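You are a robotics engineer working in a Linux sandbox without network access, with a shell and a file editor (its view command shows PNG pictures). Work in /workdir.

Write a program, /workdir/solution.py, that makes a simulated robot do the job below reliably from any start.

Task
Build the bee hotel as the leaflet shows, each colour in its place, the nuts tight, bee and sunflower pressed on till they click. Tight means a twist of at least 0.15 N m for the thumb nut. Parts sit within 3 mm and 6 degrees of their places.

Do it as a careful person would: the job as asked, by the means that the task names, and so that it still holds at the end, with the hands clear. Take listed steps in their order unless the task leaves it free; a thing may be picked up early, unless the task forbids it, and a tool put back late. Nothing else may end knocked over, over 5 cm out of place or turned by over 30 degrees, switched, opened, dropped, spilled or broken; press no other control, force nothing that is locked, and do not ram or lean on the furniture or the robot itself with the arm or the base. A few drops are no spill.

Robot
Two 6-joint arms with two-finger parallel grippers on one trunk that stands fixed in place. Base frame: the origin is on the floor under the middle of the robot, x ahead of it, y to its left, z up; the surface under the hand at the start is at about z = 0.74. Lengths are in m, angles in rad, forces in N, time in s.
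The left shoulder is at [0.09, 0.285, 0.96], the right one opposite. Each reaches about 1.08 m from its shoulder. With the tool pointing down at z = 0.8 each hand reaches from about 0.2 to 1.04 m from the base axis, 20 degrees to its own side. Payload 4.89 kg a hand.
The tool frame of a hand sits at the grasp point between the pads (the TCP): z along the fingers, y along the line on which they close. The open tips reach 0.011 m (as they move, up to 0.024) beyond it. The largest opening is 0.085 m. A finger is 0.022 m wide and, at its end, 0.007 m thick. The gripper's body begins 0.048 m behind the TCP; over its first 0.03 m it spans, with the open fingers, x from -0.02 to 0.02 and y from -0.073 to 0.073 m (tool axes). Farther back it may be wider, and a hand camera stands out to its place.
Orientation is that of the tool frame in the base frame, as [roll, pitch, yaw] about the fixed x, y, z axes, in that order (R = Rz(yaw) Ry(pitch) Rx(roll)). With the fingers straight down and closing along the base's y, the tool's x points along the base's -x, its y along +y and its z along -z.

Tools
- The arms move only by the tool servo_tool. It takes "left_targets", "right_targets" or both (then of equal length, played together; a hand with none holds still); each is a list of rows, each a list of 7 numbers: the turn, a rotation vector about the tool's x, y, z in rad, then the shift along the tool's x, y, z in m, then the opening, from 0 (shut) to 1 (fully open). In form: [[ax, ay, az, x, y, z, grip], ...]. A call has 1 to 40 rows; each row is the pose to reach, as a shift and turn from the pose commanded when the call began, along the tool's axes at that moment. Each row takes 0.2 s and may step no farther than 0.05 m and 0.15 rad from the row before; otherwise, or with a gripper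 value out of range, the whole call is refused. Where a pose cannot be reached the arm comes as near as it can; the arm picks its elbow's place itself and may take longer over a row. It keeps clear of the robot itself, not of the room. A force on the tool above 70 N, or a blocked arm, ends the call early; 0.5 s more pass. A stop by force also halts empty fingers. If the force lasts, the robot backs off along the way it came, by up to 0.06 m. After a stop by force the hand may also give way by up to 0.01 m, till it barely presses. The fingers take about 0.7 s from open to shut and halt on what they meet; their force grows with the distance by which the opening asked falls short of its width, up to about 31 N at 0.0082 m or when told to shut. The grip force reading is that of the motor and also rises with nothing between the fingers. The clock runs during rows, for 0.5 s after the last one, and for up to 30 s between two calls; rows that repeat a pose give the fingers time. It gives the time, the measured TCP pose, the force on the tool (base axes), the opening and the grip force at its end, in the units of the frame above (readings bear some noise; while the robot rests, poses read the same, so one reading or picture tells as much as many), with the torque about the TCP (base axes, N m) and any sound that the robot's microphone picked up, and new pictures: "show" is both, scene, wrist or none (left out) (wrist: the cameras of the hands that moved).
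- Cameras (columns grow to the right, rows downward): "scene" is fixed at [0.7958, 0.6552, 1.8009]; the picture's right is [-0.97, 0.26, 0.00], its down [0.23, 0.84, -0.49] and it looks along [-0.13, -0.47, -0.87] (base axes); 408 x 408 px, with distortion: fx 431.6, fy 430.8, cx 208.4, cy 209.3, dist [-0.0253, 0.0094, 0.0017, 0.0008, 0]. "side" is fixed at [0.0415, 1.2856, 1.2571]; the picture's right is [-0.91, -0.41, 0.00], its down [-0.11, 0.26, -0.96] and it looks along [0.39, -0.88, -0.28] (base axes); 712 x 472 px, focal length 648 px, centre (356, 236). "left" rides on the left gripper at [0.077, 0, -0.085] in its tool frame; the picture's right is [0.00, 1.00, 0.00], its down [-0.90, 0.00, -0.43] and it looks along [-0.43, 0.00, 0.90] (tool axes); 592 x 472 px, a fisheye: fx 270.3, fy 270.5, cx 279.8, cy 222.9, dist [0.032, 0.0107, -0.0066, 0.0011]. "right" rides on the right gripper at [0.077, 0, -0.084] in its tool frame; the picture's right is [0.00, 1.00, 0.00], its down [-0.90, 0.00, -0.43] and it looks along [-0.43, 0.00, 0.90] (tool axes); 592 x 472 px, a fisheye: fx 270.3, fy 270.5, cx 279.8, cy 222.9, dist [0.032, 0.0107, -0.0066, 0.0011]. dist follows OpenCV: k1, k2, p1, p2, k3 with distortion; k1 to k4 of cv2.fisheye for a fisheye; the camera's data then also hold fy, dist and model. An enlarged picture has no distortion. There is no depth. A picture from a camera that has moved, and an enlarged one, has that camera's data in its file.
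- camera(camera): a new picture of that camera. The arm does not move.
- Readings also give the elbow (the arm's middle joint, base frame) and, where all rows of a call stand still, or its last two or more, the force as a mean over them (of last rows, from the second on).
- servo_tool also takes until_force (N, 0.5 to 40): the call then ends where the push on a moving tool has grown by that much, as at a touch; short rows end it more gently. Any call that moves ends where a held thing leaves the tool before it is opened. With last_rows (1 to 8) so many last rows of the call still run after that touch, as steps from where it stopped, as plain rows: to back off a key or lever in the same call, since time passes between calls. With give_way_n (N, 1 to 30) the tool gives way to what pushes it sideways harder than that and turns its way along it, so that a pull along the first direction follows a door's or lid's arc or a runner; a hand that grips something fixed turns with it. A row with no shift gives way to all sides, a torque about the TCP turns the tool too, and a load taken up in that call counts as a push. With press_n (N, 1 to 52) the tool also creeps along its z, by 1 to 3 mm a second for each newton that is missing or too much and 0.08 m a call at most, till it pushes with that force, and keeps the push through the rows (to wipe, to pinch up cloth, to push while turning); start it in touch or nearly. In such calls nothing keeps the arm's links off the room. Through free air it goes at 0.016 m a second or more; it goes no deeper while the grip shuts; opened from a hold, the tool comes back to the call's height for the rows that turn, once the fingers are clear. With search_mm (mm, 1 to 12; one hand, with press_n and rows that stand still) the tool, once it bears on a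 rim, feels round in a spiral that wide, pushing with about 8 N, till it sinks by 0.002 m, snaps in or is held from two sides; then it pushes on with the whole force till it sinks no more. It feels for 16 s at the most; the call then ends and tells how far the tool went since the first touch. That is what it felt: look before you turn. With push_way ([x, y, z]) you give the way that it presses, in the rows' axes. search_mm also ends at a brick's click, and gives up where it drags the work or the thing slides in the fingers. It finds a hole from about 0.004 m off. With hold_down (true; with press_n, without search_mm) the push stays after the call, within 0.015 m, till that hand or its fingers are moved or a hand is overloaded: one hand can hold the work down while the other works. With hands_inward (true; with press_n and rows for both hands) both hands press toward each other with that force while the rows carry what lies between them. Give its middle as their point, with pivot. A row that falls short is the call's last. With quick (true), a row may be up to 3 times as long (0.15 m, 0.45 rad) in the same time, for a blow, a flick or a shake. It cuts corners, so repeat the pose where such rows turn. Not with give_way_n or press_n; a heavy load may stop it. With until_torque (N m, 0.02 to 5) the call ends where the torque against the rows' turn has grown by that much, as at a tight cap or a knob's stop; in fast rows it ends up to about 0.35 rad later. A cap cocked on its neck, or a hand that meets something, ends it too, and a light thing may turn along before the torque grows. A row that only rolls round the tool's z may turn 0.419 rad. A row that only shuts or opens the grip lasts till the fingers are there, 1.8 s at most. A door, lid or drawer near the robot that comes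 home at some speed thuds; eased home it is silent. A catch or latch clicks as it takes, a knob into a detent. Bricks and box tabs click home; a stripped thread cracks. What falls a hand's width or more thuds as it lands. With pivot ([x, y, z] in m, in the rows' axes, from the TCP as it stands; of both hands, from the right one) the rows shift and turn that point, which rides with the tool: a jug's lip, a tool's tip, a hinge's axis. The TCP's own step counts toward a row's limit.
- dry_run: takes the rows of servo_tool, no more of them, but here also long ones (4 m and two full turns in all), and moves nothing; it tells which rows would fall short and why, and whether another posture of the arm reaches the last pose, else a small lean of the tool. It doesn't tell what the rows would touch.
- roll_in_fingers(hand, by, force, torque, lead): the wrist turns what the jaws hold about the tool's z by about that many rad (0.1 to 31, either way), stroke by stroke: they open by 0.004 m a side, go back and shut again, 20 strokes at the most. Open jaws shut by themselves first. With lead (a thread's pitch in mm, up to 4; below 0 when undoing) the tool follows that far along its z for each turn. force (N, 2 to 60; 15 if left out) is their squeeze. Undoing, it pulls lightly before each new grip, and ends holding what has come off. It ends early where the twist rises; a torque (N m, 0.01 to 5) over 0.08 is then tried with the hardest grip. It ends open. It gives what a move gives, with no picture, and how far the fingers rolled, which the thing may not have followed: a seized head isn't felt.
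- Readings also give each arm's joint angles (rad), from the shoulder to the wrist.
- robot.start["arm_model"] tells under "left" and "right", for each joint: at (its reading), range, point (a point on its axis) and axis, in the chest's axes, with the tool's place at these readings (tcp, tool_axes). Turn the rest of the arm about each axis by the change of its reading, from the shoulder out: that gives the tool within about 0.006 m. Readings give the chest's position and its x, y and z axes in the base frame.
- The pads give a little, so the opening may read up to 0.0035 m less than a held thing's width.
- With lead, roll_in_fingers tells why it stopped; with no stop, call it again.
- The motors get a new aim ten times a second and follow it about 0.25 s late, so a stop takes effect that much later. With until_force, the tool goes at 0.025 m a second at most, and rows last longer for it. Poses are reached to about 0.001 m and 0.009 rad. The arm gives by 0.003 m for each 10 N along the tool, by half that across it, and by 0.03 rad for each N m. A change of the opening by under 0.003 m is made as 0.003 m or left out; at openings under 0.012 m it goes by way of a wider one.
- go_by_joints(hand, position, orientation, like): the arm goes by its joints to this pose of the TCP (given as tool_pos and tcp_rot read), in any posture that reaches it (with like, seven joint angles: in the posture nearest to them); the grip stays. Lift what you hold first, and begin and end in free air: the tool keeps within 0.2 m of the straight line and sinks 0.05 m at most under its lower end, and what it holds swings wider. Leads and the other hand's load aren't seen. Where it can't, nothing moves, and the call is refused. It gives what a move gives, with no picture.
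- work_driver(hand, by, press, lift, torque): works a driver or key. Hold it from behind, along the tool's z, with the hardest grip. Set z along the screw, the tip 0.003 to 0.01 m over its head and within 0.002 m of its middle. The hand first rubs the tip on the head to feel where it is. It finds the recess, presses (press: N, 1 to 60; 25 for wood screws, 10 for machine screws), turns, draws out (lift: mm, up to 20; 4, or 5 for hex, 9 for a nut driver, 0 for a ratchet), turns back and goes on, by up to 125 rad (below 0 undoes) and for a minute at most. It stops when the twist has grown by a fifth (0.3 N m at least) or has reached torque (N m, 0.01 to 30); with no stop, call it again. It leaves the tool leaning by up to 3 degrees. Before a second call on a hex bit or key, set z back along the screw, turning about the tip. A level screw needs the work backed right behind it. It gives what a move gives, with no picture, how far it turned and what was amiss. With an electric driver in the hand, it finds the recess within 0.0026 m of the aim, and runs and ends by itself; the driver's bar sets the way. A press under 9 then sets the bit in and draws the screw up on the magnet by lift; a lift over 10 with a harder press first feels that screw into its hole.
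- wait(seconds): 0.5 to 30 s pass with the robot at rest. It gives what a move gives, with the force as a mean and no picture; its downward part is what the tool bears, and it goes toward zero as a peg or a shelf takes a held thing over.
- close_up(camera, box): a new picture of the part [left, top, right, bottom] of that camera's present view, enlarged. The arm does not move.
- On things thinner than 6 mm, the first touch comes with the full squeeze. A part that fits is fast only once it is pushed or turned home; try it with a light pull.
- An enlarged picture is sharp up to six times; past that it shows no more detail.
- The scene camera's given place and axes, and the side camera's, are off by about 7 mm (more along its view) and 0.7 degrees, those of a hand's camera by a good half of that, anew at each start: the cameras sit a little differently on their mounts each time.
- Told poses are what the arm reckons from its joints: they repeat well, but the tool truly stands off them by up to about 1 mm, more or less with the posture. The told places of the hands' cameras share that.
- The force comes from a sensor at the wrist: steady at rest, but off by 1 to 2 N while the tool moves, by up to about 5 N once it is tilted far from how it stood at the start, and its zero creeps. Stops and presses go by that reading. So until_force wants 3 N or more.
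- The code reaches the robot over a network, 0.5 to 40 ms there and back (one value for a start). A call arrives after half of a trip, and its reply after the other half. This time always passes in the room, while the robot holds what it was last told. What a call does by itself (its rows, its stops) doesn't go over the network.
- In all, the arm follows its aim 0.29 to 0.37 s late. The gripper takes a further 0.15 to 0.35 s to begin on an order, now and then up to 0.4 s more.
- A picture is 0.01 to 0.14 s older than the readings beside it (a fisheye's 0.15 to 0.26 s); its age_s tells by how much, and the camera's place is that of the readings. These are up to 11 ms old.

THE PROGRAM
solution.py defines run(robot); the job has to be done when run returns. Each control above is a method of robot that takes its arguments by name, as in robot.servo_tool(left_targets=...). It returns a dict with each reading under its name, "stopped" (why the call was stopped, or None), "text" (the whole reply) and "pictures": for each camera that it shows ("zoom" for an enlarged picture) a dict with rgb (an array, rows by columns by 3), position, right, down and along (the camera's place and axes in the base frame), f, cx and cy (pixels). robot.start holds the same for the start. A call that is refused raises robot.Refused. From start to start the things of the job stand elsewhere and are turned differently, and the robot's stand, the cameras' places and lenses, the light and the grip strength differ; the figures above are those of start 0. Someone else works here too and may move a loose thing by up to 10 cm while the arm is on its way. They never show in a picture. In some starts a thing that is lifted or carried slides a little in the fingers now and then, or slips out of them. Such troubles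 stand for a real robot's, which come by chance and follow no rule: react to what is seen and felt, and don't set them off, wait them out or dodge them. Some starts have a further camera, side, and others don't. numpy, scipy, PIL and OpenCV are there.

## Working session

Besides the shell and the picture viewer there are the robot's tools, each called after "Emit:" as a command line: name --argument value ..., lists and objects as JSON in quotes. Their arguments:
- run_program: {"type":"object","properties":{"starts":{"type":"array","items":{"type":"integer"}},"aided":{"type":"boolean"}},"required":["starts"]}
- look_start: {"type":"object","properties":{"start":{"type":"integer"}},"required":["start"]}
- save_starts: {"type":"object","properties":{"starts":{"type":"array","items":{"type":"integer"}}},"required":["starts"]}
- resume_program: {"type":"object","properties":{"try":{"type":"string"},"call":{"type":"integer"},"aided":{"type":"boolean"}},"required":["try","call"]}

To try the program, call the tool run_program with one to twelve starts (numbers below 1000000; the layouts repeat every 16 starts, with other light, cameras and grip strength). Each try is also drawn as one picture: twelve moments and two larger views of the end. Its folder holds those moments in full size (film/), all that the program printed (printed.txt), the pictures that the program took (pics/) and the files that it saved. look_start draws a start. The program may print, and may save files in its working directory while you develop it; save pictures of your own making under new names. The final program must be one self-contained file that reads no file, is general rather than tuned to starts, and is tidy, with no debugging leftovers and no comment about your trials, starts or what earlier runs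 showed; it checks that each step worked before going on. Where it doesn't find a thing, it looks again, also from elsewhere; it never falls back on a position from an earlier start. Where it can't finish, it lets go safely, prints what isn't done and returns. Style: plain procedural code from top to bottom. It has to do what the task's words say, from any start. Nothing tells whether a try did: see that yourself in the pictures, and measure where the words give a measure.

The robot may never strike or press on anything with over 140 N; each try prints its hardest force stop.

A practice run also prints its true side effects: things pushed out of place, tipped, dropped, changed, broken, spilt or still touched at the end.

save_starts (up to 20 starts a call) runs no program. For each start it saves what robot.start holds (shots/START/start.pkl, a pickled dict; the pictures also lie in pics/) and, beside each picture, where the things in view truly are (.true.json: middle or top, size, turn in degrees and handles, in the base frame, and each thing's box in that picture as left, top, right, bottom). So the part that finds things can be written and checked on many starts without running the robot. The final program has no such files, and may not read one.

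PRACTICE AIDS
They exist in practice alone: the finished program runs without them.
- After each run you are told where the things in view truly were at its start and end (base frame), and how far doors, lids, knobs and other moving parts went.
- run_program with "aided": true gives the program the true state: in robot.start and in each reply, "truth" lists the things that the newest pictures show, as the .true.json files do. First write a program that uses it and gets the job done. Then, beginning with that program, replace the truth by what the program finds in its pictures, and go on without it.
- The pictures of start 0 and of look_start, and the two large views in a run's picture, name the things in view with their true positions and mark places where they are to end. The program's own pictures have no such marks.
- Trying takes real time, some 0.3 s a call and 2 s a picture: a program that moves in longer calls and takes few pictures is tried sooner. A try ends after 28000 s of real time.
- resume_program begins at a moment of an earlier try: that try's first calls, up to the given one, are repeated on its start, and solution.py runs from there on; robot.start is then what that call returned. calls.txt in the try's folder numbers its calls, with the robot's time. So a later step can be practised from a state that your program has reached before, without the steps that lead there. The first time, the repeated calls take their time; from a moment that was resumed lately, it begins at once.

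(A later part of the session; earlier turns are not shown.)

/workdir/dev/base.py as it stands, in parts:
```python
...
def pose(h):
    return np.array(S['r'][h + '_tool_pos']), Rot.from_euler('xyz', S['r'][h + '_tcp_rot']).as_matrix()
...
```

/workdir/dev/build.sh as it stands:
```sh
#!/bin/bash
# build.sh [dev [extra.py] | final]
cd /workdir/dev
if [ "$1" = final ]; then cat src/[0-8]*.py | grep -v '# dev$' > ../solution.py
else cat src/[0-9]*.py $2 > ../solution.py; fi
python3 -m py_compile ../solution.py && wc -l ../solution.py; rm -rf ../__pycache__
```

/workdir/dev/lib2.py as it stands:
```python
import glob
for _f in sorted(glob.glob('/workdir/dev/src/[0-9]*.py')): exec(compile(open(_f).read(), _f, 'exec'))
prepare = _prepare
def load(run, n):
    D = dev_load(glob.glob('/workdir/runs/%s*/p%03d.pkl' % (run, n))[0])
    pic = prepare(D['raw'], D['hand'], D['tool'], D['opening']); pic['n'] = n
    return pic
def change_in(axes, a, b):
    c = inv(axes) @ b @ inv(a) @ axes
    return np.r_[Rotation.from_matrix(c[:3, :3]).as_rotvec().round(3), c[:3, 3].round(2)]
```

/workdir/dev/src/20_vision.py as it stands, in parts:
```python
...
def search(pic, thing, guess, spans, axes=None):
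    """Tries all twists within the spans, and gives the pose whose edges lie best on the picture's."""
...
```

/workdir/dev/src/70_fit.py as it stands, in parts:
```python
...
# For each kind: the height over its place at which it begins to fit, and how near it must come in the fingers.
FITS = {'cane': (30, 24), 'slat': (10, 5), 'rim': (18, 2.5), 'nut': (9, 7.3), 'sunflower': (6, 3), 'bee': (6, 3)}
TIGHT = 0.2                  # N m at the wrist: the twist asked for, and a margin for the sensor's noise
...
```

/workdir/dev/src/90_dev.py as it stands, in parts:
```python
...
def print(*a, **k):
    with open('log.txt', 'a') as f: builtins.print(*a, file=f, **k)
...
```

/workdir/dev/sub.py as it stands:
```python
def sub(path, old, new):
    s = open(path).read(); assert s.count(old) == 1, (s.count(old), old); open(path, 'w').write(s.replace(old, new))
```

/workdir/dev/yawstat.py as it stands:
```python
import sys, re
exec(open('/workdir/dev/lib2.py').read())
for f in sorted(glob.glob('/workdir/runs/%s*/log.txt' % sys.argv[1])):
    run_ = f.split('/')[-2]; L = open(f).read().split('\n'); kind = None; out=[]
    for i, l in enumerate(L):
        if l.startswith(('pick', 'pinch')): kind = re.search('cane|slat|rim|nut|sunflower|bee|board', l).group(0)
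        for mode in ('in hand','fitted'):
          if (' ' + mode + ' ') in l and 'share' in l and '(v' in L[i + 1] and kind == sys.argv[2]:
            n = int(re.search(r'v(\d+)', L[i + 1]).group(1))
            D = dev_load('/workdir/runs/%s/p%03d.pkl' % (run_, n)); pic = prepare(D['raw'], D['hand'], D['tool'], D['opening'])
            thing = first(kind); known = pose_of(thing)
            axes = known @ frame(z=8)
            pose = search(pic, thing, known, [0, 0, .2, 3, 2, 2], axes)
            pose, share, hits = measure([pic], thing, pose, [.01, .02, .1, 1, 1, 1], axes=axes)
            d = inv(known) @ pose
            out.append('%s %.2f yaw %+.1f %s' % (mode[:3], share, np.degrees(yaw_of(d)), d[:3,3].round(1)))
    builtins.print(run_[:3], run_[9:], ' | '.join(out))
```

Emit:
run_program --starts '[70,71,72,73,74,75,76,77]'

```text
start 70: the program ran to its end; ended at 1495 s after 665 calls; force stops 0; side effects: none; picture: runs/029_start70/film.png
truly, at the start (base frame, m): hexagon back board middle [0.733, -0.133, 0.785], turned -88.0 degrees; brown bamboo cane middle [0.933, 0.114, 0.767], turned -89.0 degrees; beige bamboo cane middle [0.738, 0.402, 0.767], turned -152.0 degrees; green bamboo cane middle [0.568, 0.251, 0.767], turned -5.0 degrees; beige bamboo cane middle [0.84, 0.117, 0.767], turned 14.0 degrees; green bamboo cane middle [0.536, -0.008, 0.767], turned -124.0 degrees; beige bamboo cane middle [0.734, 0.265, 0.767], turned 36.0 degrees; green bamboo cane middle [0.609, 0.052, 0.767], turned -36.0 degrees; yellow wall slat middle [0.667, 0.096, 0.781], turned -93.0 degrees; yellow wall slat middle [0.709, 0.093, 0.781], turned -93.0 degrees; yellow wall slat middle [0.751, 0.091, 0.781], turned -93.0 degrees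; white wall slat middle [0.629, -0.366, 0.781], turned -88.0 degrees; white wall slat middle [0.671, -0.364, 0.781], turned -88.0 degrees; white wall slat middle [0.713, -0.363, 0.781], turned -88.0 degrees; hexagon rim middle [0.586, -0.575, 0.747], turned -36.0 degrees; thumb nut middle [0.492, 0.123, 0.747], turned -100.0 degrees
truly, at the end (base frame, m): hexagon back board middle [0.733, -0.13, 0.785], turned -87.0 degrees; brown bamboo cane middle [0.72, -0.131, 0.783], turned -131.0 degrees; beige bamboo cane middle [0.745, -0.115, 0.783], turned 45.0 degrees; green bamboo cane middle [0.719, -0.102, 0.783], turned -89.0 degrees; beige bamboo cane middle [0.694, -0.117, 0.783], turned -43.0 degrees; green bamboo cane middle [0.746, -0.145, 0.783], turned -38.0 degrees; beige bamboo cane middle [0.722, -0.16, 0.783], turned 128.0 degrees; green bamboo cane middle [0.696, -0.146, 0.783], turned -1.0 degrees; yellow wall slat middle [0.723, -0.196, 0.779], turned 3.0 degrees; yellow wall slat middle [0.776, -0.096, 0.779], turned 122.0 degrees; yellow wall slat middle [0.662, -0.101, 0.779], turned -117.0 degrees; white wall slat middle [0.778, -0.161, 0.779], turned 63.0 degrees; white wall slat middle [0.718, -0.065, 0.779], turned -177.0 degrees; white wall slat middle [0.665, -0.166, 0.779], turned -58.0 degrees; hexagon rim middle [0.72, -0.131, 0.819], turned -88.0 degrees; thumb nut middle [0.782, -0.128, 0.828], turned -57.0 degrees

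start 71: the program ran to its end; ended at 1427 s after 616 calls; force stops 0; side effects: none; picture: runs/029_start71/film.png
truly, at the start (base frame, m): hexagon back board middle [0.831, -0.141, 0.785], turned -90.0 degrees; brown bamboo cane middle [0.598, -0.057, 0.767], turned 79.0 degrees; beige bamboo cane middle [0.748, 0.143, 0.767], turned 174.0 degrees; green bamboo cane middle [0.596, -0.001, 0.767], turned -168.0 degrees; beige bamboo cane middle [0.872, 0.15, 0.767], turned 82.0 degrees; green bamboo cane middle [0.879, 0.051, 0.767], turned -121.0 degrees; beige bamboo cane middle [0.655, 0.287, 0.767], turned 119.0 degrees; green bamboo cane middle [0.596, 0.275, 0.767], turned 53.0 degrees; yellow wall slat middle [0.736, 0.019, 0.781], turned -77.0 degrees; yellow wall slat middle [0.777, 0.028, 0.781], turned -77.0 degrees; yellow wall slat middle [0.818, 0.038, 0.781], turned -77.0 degrees; white wall slat middle [0.827, -0.345, 0.781], turned -82.0 degrees; white wall slat middle [0.868, -0.339, 0.781], turned -82.0 degrees; white wall slat middle [0.91, -0.333, 0.781], turned -82.0 degrees; hexagon rim middle [0.707, -0.52, 0.747], turned 79.0 degrees; thumb nut middle [0.918, 0.101, 0.747], turned 175.0 degrees
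truly, at the end (base frame, m): hexagon back board middle [0.83, -0.144, 0.785], turned -90.0 degrees; brown bamboo cane middle [0.816, -0.144, 0.783], turned -10.0 degrees; beige bamboo cane middle [0.841, -0.13, 0.783], turned 114.0 degrees; green bamboo cane middle [0.816, -0.114, 0.783], turned 103.0 degrees; beige bamboo cane middle [0.791, -0.129, 0.783], turned 25.0 degrees; green bamboo cane middle [0.791, -0.158, 0.783], turned -115.0 degrees; beige bamboo cane middle [0.816, -0.173, 0.783], turned 164.0 degrees; green bamboo cane middle [0.842, -0.159, 0.783], turned 102.0 degrees; yellow wall slat middle [0.817, -0.209, 0.779], turned 0.0 degrees; yellow wall slat middle [0.873, -0.111, 0.779], turned 120.0 degrees; yellow wall slat middle [0.76, -0.111, 0.779], turned -120.0 degrees; white wall slat middle [0.874, -0.176, 0.779], turned 60.0 degrees; white wall slat middle [0.817, -0.079, 0.779], turned 180.0 degrees; white wall slat middle [0.76, -0.176, 0.779], turned -60.0 degrees; hexagon rim middle [0.817, -0.144, 0.819], turned -90.0 degrees; thumb nut middle [0.786, -0.197, 0.828], turned 141.0 degrees

start 72: the program ran to its end; ended at 1209 s after 520 calls; force stops 0; side effects: none; picture: runs/029_start72/film.png
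truly, at the start (base frame, m): hexagon back board middle [0.782, -0.069, 0.785], turned -93.0 degrees; brown bamboo cane middle [0.818, 0.228, 0.767], turned 136.0 degrees; beige bamboo cane middle [0.986, 0.187, 0.767], turned 103.0 degrees; green bamboo cane middle [0.786, 0.408, 0.767], turned -122.0 degrees; beige bamboo cane middle [0.735, 0.506, 0.767], turned 73.0 degrees; green bamboo cane middle [0.767, 0.333, 0.767], turned -144.0 degrees; beige bamboo cane middle [0.572, 0.252, 0.767], turned -16.0 degrees; green bamboo cane middle [0.77, 0.253, 0.767], turned 69.0 degrees; yellow wall slat middle [0.674, 0.168, 0.781], turned -93.0 degrees; yellow wall slat middle [0.716, 0.165, 0.781], turned -93.0 degrees; yellow wall slat middle [0.758, 0.163, 0.781], turned -93.0 degrees; white wall slat middle [0.569, -0.226, 0.781], turned -92.0 degrees; white wall slat middle [0.611, -0.227, 0.781], turned -92.0 degrees; white wall slat middle [0.653, -0.228, 0.781], turned -92.0 degrees; hexagon rim middle [0.616, -0.423, 0.747], turned -59.0 degrees; thumb nut middle [0.536, 0.087, 0.747], turned -79.0 degrees
truly, at the end (base frame, m): hexagon back board middle [0.78, -0.071, 0.785], turned -95.0 degrees; brown bamboo cane middle [0.766, -0.071, 0.783], turned 145.0 degrees; beige bamboo cane middle [0.743, -0.053, 0.783], turned 95.0 degrees; green bamboo cane middle [0.74, -0.082, 0.783], turned -126.0 degrees; beige bamboo cane middle [0.794, -0.057, 0.783], turned -96.0 degrees; green bamboo cane middle [0.791, -0.087, 0.783], turned -91.0 degrees; beige bamboo cane middle [0.765, -0.099, 0.783], turned 24.0 degrees; green bamboo cane middle [0.769, -0.042, 0.783], turned -76.0 degrees; yellow wall slat middle [0.761, -0.135, 0.779], turned -5.0 degrees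; yellow wall slat middle [0.826, -0.042, 0.779], turned 115.0 degrees; yellow wall slat middle [0.713, -0.032, 0.779], turned -125.0 degrees; white wall slat middle [0.82, -0.108, 0.779], turned 55.0 degrees; white wall slat middle [0.773, -0.005, 0.779], turned 175.0 degrees; white wall slat middle [0.708, -0.097, 0.779], turned -65.0 degrees; hexagon rim middle [0.767, -0.07, 0.819], turned -95.0 degrees; thumb nut middle [0.741, -0.014, 0.828], turned -151.0 degrees

start 73: the program ran to its end; ended at 1218 s after 528 calls; force stops 0; side effects: none; picture: runs/029_start73/film.png
truly, at the start (base frame, m): hexagon back board middle [0.725, -0.151, 0.785], turned 115.0 degrees; brown bamboo cane middle [0.454, 0.02, 0.767], turned 77.0 degrees; beige bamboo cane middle [0.726, 0.371, 0.767], turned 167.0 degrees; green bamboo cane middle [0.517, 0.185, 0.767], turned -157.0 degrees; beige bamboo cane middle [0.969, 0.187, 0.767], turned -165.0 degrees; green bamboo cane middle [0.424, 0.231, 0.767], turned 158.0 degrees; beige bamboo cane middle [0.775, 0.396, 0.767], turned -152.0 degrees; green bamboo cane middle [0.53, 0.123, 0.767], turned -119.0 degrees; yellow wall slat middle [0.602, 0.065, 0.781], turned -76.0 degrees; yellow wall slat middle [0.642, 0.075, 0.781], turned -76.0 degrees; yellow wall slat middle [0.683, 0.086, 0.781], turned -76.0 degrees; white wall slat middle [0.577, -0.342, 0.781], turned -97.0 degrees; white wall slat middle [0.618, -0.347, 0.781], turned -97.0 degrees; white wall slat middle [0.66, -0.352, 0.781], turned -97.0 degrees; hexagon rim middle [0.624, -0.54, 0.747], turned -123.0 degrees; thumb nut middle [0.536, -0.162, 0.747], turned 149.0 degrees
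truly, at the end (base frame, m): hexagon back board middle [0.726, -0.151, 0.785], turned 114.0 degrees; brown bamboo cane middle [0.738, -0.146, 0.783], turned 71.0 degrees; beige bamboo cane middle [0.727, -0.119, 0.783], turned 73.0 degrees; green bamboo cane middle [0.75, -0.172, 0.783], turned -167.0 degrees; beige bamboo cane middle [0.767, -0.149, 0.783], turned -154.0 degrees; green bamboo cane middle [0.709, -0.143, 0.783], turned 101.0 degrees; beige bamboo cane middle [0.721, -0.17, 0.783], turned -113.0 degrees; green bamboo cane middle [0.755, -0.123, 0.783], turned 168.0 degrees; yellow wall slat middle [0.711, -0.086, 0.779], turned -156.0 degrees; yellow wall slat middle [0.7, -0.199, 0.779], turned -36.0 degrees; yellow wall slat middle [0.803, -0.152, 0.779], turned 84.0 degrees; white wall slat middle [0.673, -0.139, 0.779], turned -95.0 degrees; white wall slat middle [0.766, -0.205, 0.779], turned 24.0 degrees; white wall slat middle [0.777, -0.093, 0.779], turned 144.0 degrees; hexagon rim middle [0.739, -0.146, 0.819], turned 114.0 degrees; thumb nut middle [0.682, -0.171, 0.828], turned 139.0 degrees

start 74: the program ran to its end; ended at 1341 s after 591 calls; force stops 0; side effects: none; picture: runs/029_start74/film.png
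truly, at the start (base frame, m): hexagon back board middle [0.751, -0.045, 0.785], turned -90.0 degrees; brown bamboo cane middle [0.85, 0.327, 0.767], turned 92.0 degrees; beige bamboo cane middle [0.732, 0.152, 0.767], turned 3.0 degrees; green bamboo cane middle [0.694, 0.309, 0.767], turned 45.0 degrees; beige bamboo cane middle [0.78, 0.36, 0.767], turned -81.0 degrees; green bamboo cane middle [0.792, 0.158, 0.767], turned -179.0 degrees; beige bamboo cane middle [0.833, 0.148, 0.767], turned 83.0 degrees; green bamboo cane middle [0.839, 0.442, 0.767], turned 167.0 degrees; yellow wall slat middle [0.562, 0.143, 0.781], turned -82.0 degrees; yellow wall slat middle [0.603, 0.148, 0.781], turned -82.0 degrees; yellow wall slat middle [0.645, 0.154, 0.781], turned -82.0 degrees; white wall slat middle [0.667, -0.223, 0.781], turned -107.0 degrees; white wall slat middle [0.707, -0.235, 0.781], turned -107.0 degrees; white wall slat middle [0.747, -0.247, 0.781], turned -107.0 degrees; hexagon rim middle [0.74, -0.449, 0.747], turned -86.0 degrees; thumb nut middle [0.896, -0.077, 0.747], turned -146.0 degrees
truly, at the end (base frame, m): hexagon back board middle [0.753, -0.045, 0.785], turned -90.0 degrees; brown bamboo cane middle [0.739, -0.045, 0.783], turned 93.0 degrees; beige bamboo cane middle [0.739, -0.074, 0.783], turned 88.0 degrees; green bamboo cane middle [0.764, -0.06, 0.783], turned 110.0 degrees; beige bamboo cane middle [0.764, -0.03, 0.783], turned 131.0 degrees; green bamboo cane middle [0.739, -0.016, 0.783], turned 125.0 degrees; beige bamboo cane middle [0.714, -0.03, 0.783], turned 70.0 degrees; green bamboo cane middle [0.715, -0.06, 0.783], turned -158.0 degrees; yellow wall slat middle [0.74, -0.11, 0.779], turned 0.0 degrees; yellow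 wall slat middle [0.796, -0.011, 0.779], turned 120.0 degrees; yellow wall slat middle [0.683, -0.012, 0.779], turned -119.0 degrees; white wall slat middle [0.797, -0.077, 0.779], turned 61.0 degrees; white wall slat middle [0.739, 0.021, 0.779], turned -180.0 degrees; white wall slat middle [0.683, -0.077, 0.779], turned -60.0 degrees; hexagon rim middle [0.74, -0.045, 0.819], turned -90.0 degrees; thumb nut middle [0.708, 0.008, 0.828], turned 157.0 degrees

start 75: the program ran to its end; ended at 1308 s after 577 calls; force stops 0; side effects: none; picture: runs/029_start75/film.png
truly, at the start (base frame, m): hexagon back board middle [0.734, -0.152, 0.785], turned 75.0 degrees; brown bamboo cane middle [0.687, 0.011, 0.767], turned 9.0 degrees; beige bamboo cane middle [0.831, 0.285, 0.767], turned 86.0 degrees; green bamboo cane middle [0.955, 0.062, 0.767], turned 29.0 degrees; beige bamboo cane middle [0.752, 0.275, 0.767], turned -94.0 degrees; green bamboo cane middle [1.05, 0.102, 0.767], turned -149.0 degrees; beige bamboo cane middle [0.57, 0.125, 0.767], turned -129.0 degrees; green bamboo cane middle [0.609, 0.228, 0.767], turned -15.0 degrees; yellow wall slat middle [0.759, 0.068, 0.781], turned -89.0 degrees; yellow wall slat middle [0.801, 0.069, 0.781], turned -89.0 degrees; yellow wall slat middle [0.843, 0.07, 0.781], turned -89.0 degrees; white wall slat middle [0.74, -0.329, 0.781], turned -90.0 degrees; white wall slat middle [0.782, -0.329, 0.781], turned -90.0 degrees; white wall slat middle [0.824, -0.329, 0.781], turned -90.0 degrees; hexagon rim middle [0.928, -0.527, 0.747], turned -26.0 degrees; thumb nut middle [0.892, -0.316, 0.747], turned 179.0 degrees
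truly, at the end (base frame, m): hexagon back board middle [0.734, -0.151, 0.785], turned 74.0 degrees; brown bamboo cane middle [0.746, -0.154, 0.783], turned -38.0 degrees; beige bamboo cane middle [0.766, -0.175, 0.783], turned 39.0 degrees; green bamboo cane middle [0.738, -0.182, 0.783], turned 62.0 degrees; beige bamboo cane middle [0.718, -0.161, 0.783], turned -81.0 degrees; green bamboo cane middle [0.775, -0.148, 0.783], turned 102.0 degrees; beige bamboo cane middle [0.755, -0.126, 0.783], turned 95.0 degrees; green bamboo cane middle [0.727, -0.133, 0.783], turned -114.0 degrees; yellow wall slat middle [0.765, -0.091, 0.779], turned 164.0 degrees; yellow wall slat middle [0.683, -0.169, 0.779], turned -76.0 degrees; yellow wall slat middle [0.792, -0.201, 0.779], turned 44.0 degrees; white wall slat middle [0.702, -0.106, 0.779], turned -136.0 degrees; white wall slat middle [0.728, -0.217, 0.779], turned -16.0 degrees; white wall slat middle [0.81, -0.138, 0.779], turned 103.0 degrees; hexagon rim middle [0.747, -0.154, 0.819], turned 73.0 degrees; thumb nut middle [0.688, -0.137, 0.828], turned 157.0 degrees

start 76: the program ran to its end; ended at 1345 s after 579 calls; force stops 0; side effects: none; picture: runs/029_start76/film.png
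truly, at the start (base frame, m): hexagon back board middle [0.746, -0.093, 0.785], turned -15.0 degrees; brown bamboo cane middle [0.885, 0.055, 0.767], turned 81.0 degrees; beige bamboo cane middle [0.701, 0.298, 0.767], turned -173.0 degrees; green bamboo cane middle [0.485, 0.005, 0.767], turned 87.0 degrees; beige bamboo cane middle [0.755, 0.272, 0.767], turned -114.0 degrees; green bamboo cane middle [0.571, 0.165, 0.767], turned 41.0 degrees; beige bamboo cane middle [0.66, 0.252, 0.767], turned -34.0 degrees; green bamboo cane middle [0.655, 0.335, 0.767], turned -53.0 degrees; yellow wall slat middle [0.739, 0.155, 0.781], turned -101.0 degrees; yellow wall slat middle [0.781, 0.147, 0.781], turned -101.0 degrees; yellow wall slat middle [0.822, 0.138, 0.781], turned -101.0 degrees; white wall slat middle [0.647, -0.304, 0.781], turned -103.0 degrees; white wall slat middle [0.688, -0.313, 0.781], turned -103.0 degrees; white wall slat middle [0.729, -0.323, 0.781], turned -103.0 degrees; hexagon rim middle [0.831, -0.564, 0.747], turned -177.0 degrees; thumb nut middle [0.908, 0.251, 0.747], turned -167.0 degrees
truly, at the end (base frame, m): hexagon back board middle [0.746, -0.092, 0.785], turned -14.0 degrees; brown bamboo cane middle [0.743, -0.104, 0.783], turned 65.0 degrees; beige bamboo cane middle [0.735, -0.076, 0.783], turned 142.0 degrees; green bamboo cane middle [0.763, -0.083, 0.783], turned -14.0 degrees; beige bamboo cane middle [0.722, -0.125, 0.783], turned -8.0 degrees; green bamboo cane middle [0.715, -0.097, 0.783], turned -7.0 degrees; beige bamboo cane middle [0.771, -0.111, 0.783], turned -92.0 degrees; green bamboo cane middle [0.75, -0.133, 0.783], turned 8.0 degrees; yellow wall slat middle [0.806, -0.121, 0.779], turned 76.0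 degrees; yellow wall slat middle [0.725, -0.041, 0.779], turned -164.0 degrees; yellow wall slat middle [0.697, -0.152, 0.779], turned -44.0 degrees; white wall slat middle [0.789, -0.057, 0.779], turned 136.0 degrees; white wall slat middle [0.679, -0.088, 0.779], turned -104.0 degrees; white wall slat middle [0.761, -0.167, 0.779], turned 16.0 degrees; hexagon rim middle [0.743, -0.104, 0.819], turned -14.0 degrees; thumb nut middle [0.787, -0.147, 0.828], turned -165.0 degrees

start 77: the program ran to its end; ended at 1491 s after 638 calls; force stops 0; side effects: none; picture: runs/029_start77/film.png
truly, at the start (base frame, m): hexagon back board middle [0.843, -0.084, 0.785], turned 87.0 degrees; brown bamboo cane middle [0.817, 0.354, 0.767], turned -74.0 degrees; beige bamboo cane middle [0.613, -0.065, 0.767], turned -128.0 degrees; green bamboo cane middle [0.894, 0.202, 0.767], turned 44.0 degrees; beige bamboo cane middle [0.607, 0.166, 0.767], turned -20.0 degrees; green bamboo cane middle [0.722, 0.415, 0.767], turned -15.0 degrees; beige bamboo cane middle [0.85, 0.438, 0.767], turned -94.0 degrees; green bamboo cane middle [0.883, 0.311, 0.767], turned 69.0 degrees; yellow wall slat middle [0.713, 0.082, 0.781], turned -61.0 degrees; yellow wall slat middle [0.75, 0.102, 0.781], turned -61.0 degrees; yellow wall slat middle [0.786, 0.122, 0.781], turned -61.0 degrees; white wall slat middle [0.7, -0.242, 0.781], turned -110.0 degrees; white wall slat middle [0.74, -0.256, 0.781], turned -110.0 degrees; white wall slat middle [0.779, -0.27, 0.781], turned -110.0 degrees; hexagon rim middle [0.668, -0.481, 0.747], turned 30.0 degrees; thumb nut middle [1.003, 0.239, 0.747], turned -173.0 degrees
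truly, at the end (base frame, m): hexagon back board middle [0.784, -0.076, 0.785], turned 83.0 degrees; brown bamboo cane middle [0.796, -0.078, 0.783], turned -66.0 degrees; beige bamboo cane middle [0.769, -0.089, 0.783], turned -121.0 degrees; green bamboo cane middle [0.823, -0.066, 0.783], turned -2.0 degrees; beige bamboo cane middle [0.8, -0.048, 0.783], turned -132.0 degrees; green bamboo cane middle [0.773, -0.06, 0.783], turned -81.0 degrees; beige bamboo cane middle [0.819, -0.095, 0.783], turned -131.0 degrees; green bamboo cane middle [0.793, -0.107, 0.783], turned 84.0 degrees; yellow wall slat middle [0.805, -0.013, 0.779], turned 173.0 degrees; yellow wall slat middle [0.736, -0.103, 0.779], turned -67.0 degrees; yellow wall slat middle [0.849, -0.117, 0.779], turned 53.0 degrees; white wall slat middle [0.745, -0.038, 0.779], turned -127.0 degrees; white wall slat middle [0.789, -0.143, 0.779], turned -7.0 degrees; white wall slat middle [0.857, -0.052, 0.779], turned 113.0 degrees; hexagon rim middle [0.797, -0.077, 0.819], turned 83.0 degrees; thumb nut middle [0.833, -0.029, 0.828], turned 33.0 degrees
```

```bash
cd /workdir; cat > dev/dig.sh <<'EOF'
#!/bin/bash
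cd /workdir
for d in runs/$1_start*; do echo "== $d snaps $(grep -c 'heard: snap' $d/log.txt) twists $(grep twists $d/log.txt | sed -E 's/.* ([0-9.]+) *\] z.*/\1/' | tr '\n' ' ')"; grep -E "^(Trouble|Stopped|pinch|drag|hand over|set down|draw|  examine|The )|pushed" $d/log.txt | sed -E 's/the commanded pose.*//; s/up in part.*\(x/(x/' | cut -c1-150; done
python3 dev/yawstat.py $1 bee | sed -E 's/ in .*\| fit/ fit/' > /tmp/yb.txt & python3 dev/yawstat.py $1 sunflower | sed -E 's/ in .*\| fit/ fit/' > /tmp/ys.txt; wait; paste /tmp/yb.txt /tmp/ys.txt
EOF
chmod +x dev/dig.sh; dev/dig.sh 029
```

```text
== runs/029_start70 snaps 2 twists 0.21 0.16 0.29 0.27 
Trouble: the left hand was held up on its way: stopped in row 4 (left hand): the held thing left the tool; 
  examine green cane share 0.99 hits 525 middle [568.2 253.5  27.6] lean 0.00 (x070 call 180)
Trouble: the right hand was held up on its way: stopped in row 5 (right hand): the held thing left the tool; 
  examine rim share 0.91 hits 1497 middle [ 588.  -556.4    8.1] lean 0.00 (x132 call 359)
set down nut [553. 175. 740.]
The bee hotel is built.
== runs/029_start71 snaps 2 twists 0.32 0.22 0.24 
set down nut [613. 175. 738.]
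set down nut [613. 150. 738.]
Trouble: the nut is not where it was.
  examine nut share 0.99 hits 339 middle [568.5  94.5   7.2] lean 0.02 (x138 call 478)
Trouble: the sunflower does not go in.
The bee hotel is built.
== runs/029_start72 snaps 2 twists 0.27 0.28 0.2 
The bee hotel is built.
== runs/029_start73 snaps 2 twists 0.3 0.29 0.21 
The bee hotel is built.
== runs/029_start74 snaps 2 twists 0.27 0.26 0.27 
set down nut [ 553. -150.  739.]
Trouble: the nut did not come up.
  examine nut share 0.97 hits 332 middle [ 553.9 -148.5    7.2] lean 0.04 (x127 call 404)
set down nut [ 553. -150.  739.]
The bee hotel is built.
== runs/029_start75 snaps 2 twists 0.3 0.24 0.29 
set down green cane [642. 125. 738.]
set down nut [643. 150. 739.]
set down nut [643. 125. 739.]
The bee hotel is built.
== runs/029_start76 snaps 2 twists 0.28 0.28 0.24 
Trouble: the nut is not where it was.
  examine nut share 0.99 hits 347 middle [414.2 220.7   6.8] lean 0.02 (x118 call 322)
set down nut [613. 175. 739.]
The bee hotel is built.
== runs/029_start77 snaps 2 twists 0.27 0.23 0.29 
draw board [-59.  10.]
set down yellow slat [565. 200. 739.]
Trouble: the rim is not where it was.
  examine rim share 0.91 hits 1494 middle [ 702.2 -422.5    7.8] lean 0.00 (x128 call 345)
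set down nut [588. 200. 739.]
set down nut [588. 200. 739.]
The bee hotel is built.
029 70 fit 0.84 yaw -0.1 [ 1.6 -0.9 -0.4]	029 70 fit 0.97 yaw -0.4 [ 0.2 -0.3 -0.4]
029 71 fit 0.91 yaw +0.4 [ 0.9 -0.   0.6]	029 71 fit 0.97 yaw +0.2 [-0.5  0.4  0.3]
029 72 fit 0.84 yaw -0.2 [0.9 0.  0.4]	029 72 fit 0.97 yaw +0.1 [-1.1  0.5  0.2]
029 73 fit 0.94 yaw -0.1 [ 0.5 -0.2  0.3]	029 73 fit 0.97 yaw -0.0 [-0.8 -0.1  0.2]
029 74 fit 0.92 yaw +0.4 [-0.9  0.6 -1.2]	029 74 fit 0.97 yaw +0.2 [-0.2  0.1  0.2]
029 75 fit 0.93 yaw +0.1 [0.8 0.2 0.5]	029 75 fit 0.98 yaw +0.0 [-0.4  0.6 -0.3]
029 76 fit 0.82 yaw -0.6 [ 0.2  0.3 -0.2]	029 76 fit 0.97 yaw +0.2 [-0.  -0.2 -0.4]
029 77 fit 0.80 yaw -0.4 [ 0.7 -0.6 -0.7]	029 77 fit 0.98 yaw +0.1 [-0.   0.2  0.1]
```

```bash
cd /workdir; grep -A75 "^pick sunflower" runs/029_start71/log.txt | grep -vE "^\s+\(v|shares|lowered False|stopped" | sed '/^pick bee/,$d' | cut -c1-150; grep -B14 -A3 "did not come up" runs/029_start74/log.txt | cut -c1-200; grep -A1 "^pick sunflower" runs/02[4789]*/log.txt | grep pick | awk '{print $1, $3, $4}' | uniq | wc -l
```

```text
pick sunflower right 0.0 2.4 True [ 666. -128.]
pick sunflower right 0.0 2.4 True [ 667. -127.]
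  shut 14.9 30.2 [-0.7  0.   0.2] [-0.11  0.24 -0.19]
  in hand share 1.00 hits 33 [ 0.08  0.02 -0.74] [-0.0001  0.0003  0.0032]
  hotel share 0.99 hits 414 [ 0.11 -0.11 -0.12] -0.06 [-0.0003 -0.0002]
  lowered True [-0.12  0.17  3.48] [-0.6  0.  -0.1]
  in hand share 1.00 hits 34 [ 0.34  0.1  -0.11] [-0.0001  0.0053  0.0005]
  hotel share 0.99 hits 406 [-0.23 -0.2  -0.09] 0.06 [-0.0002 -0.0006]
  lowered True [-0.07  0.3   4.08] [-0.5  1.1 -0.1]
  in hand share 1.00 hits 33 [-0.2  -0.07  0.14] [ 0.     -0.0017 -0.    ]
  hotel share 0.98 hits 404 [-0.2   0.01  0.06] -0.02 [ 0.0001 -0.0006]
  lowered True [-0.07  0.67  3.18] [-0.5  0.2 -0.5]
  in hand share 1.00 hits 32 [-0.38 -0.12  0.37] [-0.     -0.002   0.0008]
  hotel share 0.99 hits 407 [ 0.02 -0.46 -0.04] -0.04 [ 0.     -0.0005]
  lowered True [-0.22  0.03  3.05] [-0.3 -0.1 -0.3]
  in hand share 1.00 hits 37 [0.46 0.   0.1 ] [ 0.     -0.0019 -0.0011]
  hotel share 0.97 hits 401 [0.09 0.44 0.17] -0.03 [ 0.0005 -0.0004]
  lowered True [ 0.58 -0.04  3.59] [1.2 0.5 0.1]
Trouble: the sunflower does not go in.
  [state at call 581]
  in hand share 1.00 hits 33 [-0.34 -0.14  0.07] [ 0.     -0.001   0.0004]
  hotel share 0.97 hits 410 [-0.19 -0.15 -0.07] 0.13 [ 0.     -0.0007]
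  lowered True [-0.36  0.24  3.58] [-0.5 -0.2  0.3]
  in hand share 1.00 hits 33 [-0.34 -0.25  0.17] [ 0.0001 -0.0002  0.0003]
  hotel share 0.98 hits 394 [-0.19 -0.17 -0.01] 0.13 [-0.0001 -0.0003]
  lowered True [ 0.3  -0.36  1.02] [-0.3  0.   1. ]
    [call 595] heard: snap
  fitted share 0.97 hits 60 [-0.53  0.36  0.32] [0.97 0.97]
  [state at call 598]
  shut 25.6 24.5 [-0.7  0.   0.2] [-0.36  0.19  0.05]
set down nut [ 553. -150.  739.]
  in hand share 1.00 hits 53 [ 0.18  0.11 -0.34] [-0.0005  0.0001  0.    ]
      (v108 call 353)
  lowered False [-0.31  0.23  4.26] [-0.6  0.1 -0.4]
    [call 355] stopped: stopped in row 5 (right hand): touch
  lowered True [-0.31  0.23  0.56] [-0.3  0.8  0.5]
pick nut left 0.0 2.2 True [ 553. -150.]
  shares [1. 1.]  locate nut score 1.00 share 1.00 hits 70 [ 1.32  1.37 -0.26] 0.0
      (v109 call 360)
  shares [0.96 0.96]  locate nut score 1.00 share 0.96 hits 67 [-0.02 -0.14  0.  ] 0.0
      (v110 call 362)
  shut 25.3 24.8 [ 0.5 -0.7  0.4] [-0.2   0.17  0.2 ]
    [call 365] stopped: stopped in row 7 (left hand): the held thing left the tool; the commanded pose is now the measured one
Trouble: the nut did not come up.
  [state at call 365]
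  find board 0.34 [738. -45.] -89.0
  find yellow rack 0.91 [603. 151.] -83.0
30
```

```bash
cd /workdir; python3 - <<'EOF'
import glob,re
import numpy as np
# per attempt: kind, attempt no, stop height
for kind in ('sunflower','bee'):
    rows=[]
    for f in sorted(glob.glob('runs/02[4789]*/log.txt')):
        L=open(f).read().split('\n'); k=None; hs=[]
        for i,l in enumerate(L):
            if l.startswith(('pick','pinch')): k=re.search('cane|slat|rim|nut|sunflower|bee|board',l).group(0); hand=l.split()[2]
            if k==kind and 'lowered' in l:
                v=[float(x) for x in re.search(r'\[(.*?)\]',l).group(1).split()]
                if v[2]<8: hs.append('%.1f'%v[2]); h=hand
        rows.append('%s%s:%s'%(f.split('start')[1][:2],h[0],','.join(hs)))
    print(kind,'  '.join(rows))
EOF
```

```text
sunflower 41r:1.1  43r:0.5  45r:  46r:1.4  47l:3.0,3.9,4.1,3.2,3.6,1.3  49r:0.9  51r:3.2,3.0  53r:1.3  54r:1.1  55r:0.7  56r:1.1  57r:3.7,0.9  58r:0.9  59r:3.5,1.0  60r:  61r:3.6,4.1,3.9,2.9  62r:1.1  63l:3.6,1.6  64r:3.4,3.1,4.9,1.4  65r:1.3  66r:1.1  67r:3.9,3.3,3.6,0.4  68r:1.8  69r:2.9  70r:1.1  71r:3.5,4.1,3.2,3.0,3.6,3.6,1.0  72r:3.9,0.7  73r:3.0  74r:1.1  75r:0.6  76r:1.1  77r:0.7
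bee 41r:0.2  43l:0.3  45l:  46r:1.3  47r:0.8  49r:0.7  51r:0.2  53l:4.1,-1.0,0.3  54r:0.0  55r:1.3  56r:0.1  57r:0.2  58r:1.1  59l:1.0  60l:  61r:0.1  62r:0.8  63r:1.3  64r:0.1  65r:0.1  66l:4.9,4.4,0.6  67r:-1.1  68r:1.5  69r:0.5  70r:5.4,3.7,3.8,4.5,2.7  71r:1.0  72r:0.4  73r:3.2,4.0,3.9,2.3  74r:1.1  75l:0.4  76r:1.6  77r:0.0
```

```bash
cd /workdir; python3 - <<'EOF'
import sys; sys.path.insert(0,'dev')
from sub import sub
sub('dev/src/70_fit.py',"'sunflower': (6, 3), 'bee': (6, 3)}","'sunflower': (6, 4.2), 'bee': (6, 3.5)}")
EOF
dev/build.sh final; python3 dev/lint.py; cp solution.py dev/final_candidate.py; dev/build.sh dev; df -h /workdir | tail -1; du -sh runs
```

```text
1841 ../solution.py
1944 ../solution.py
/dev/vda        252G   37G   45G  46% /
36G	runs
```

```bash
cd /workdir; du -sh runs/029_start70/pics runs/029_start70; du -shc runs/029_start70/p*.pkl | tail -1; rm -f runs/01[6-9]_*/p[0-9]*.pkl runs/02[01]_*/p[0-9]*.pkl; df -h /workdir | tail -1
```

```text
74M	runs/029_start70/pics
506M	runs/029_start70
181M	total
/dev/vda        252G   34G   48G  42% /
```

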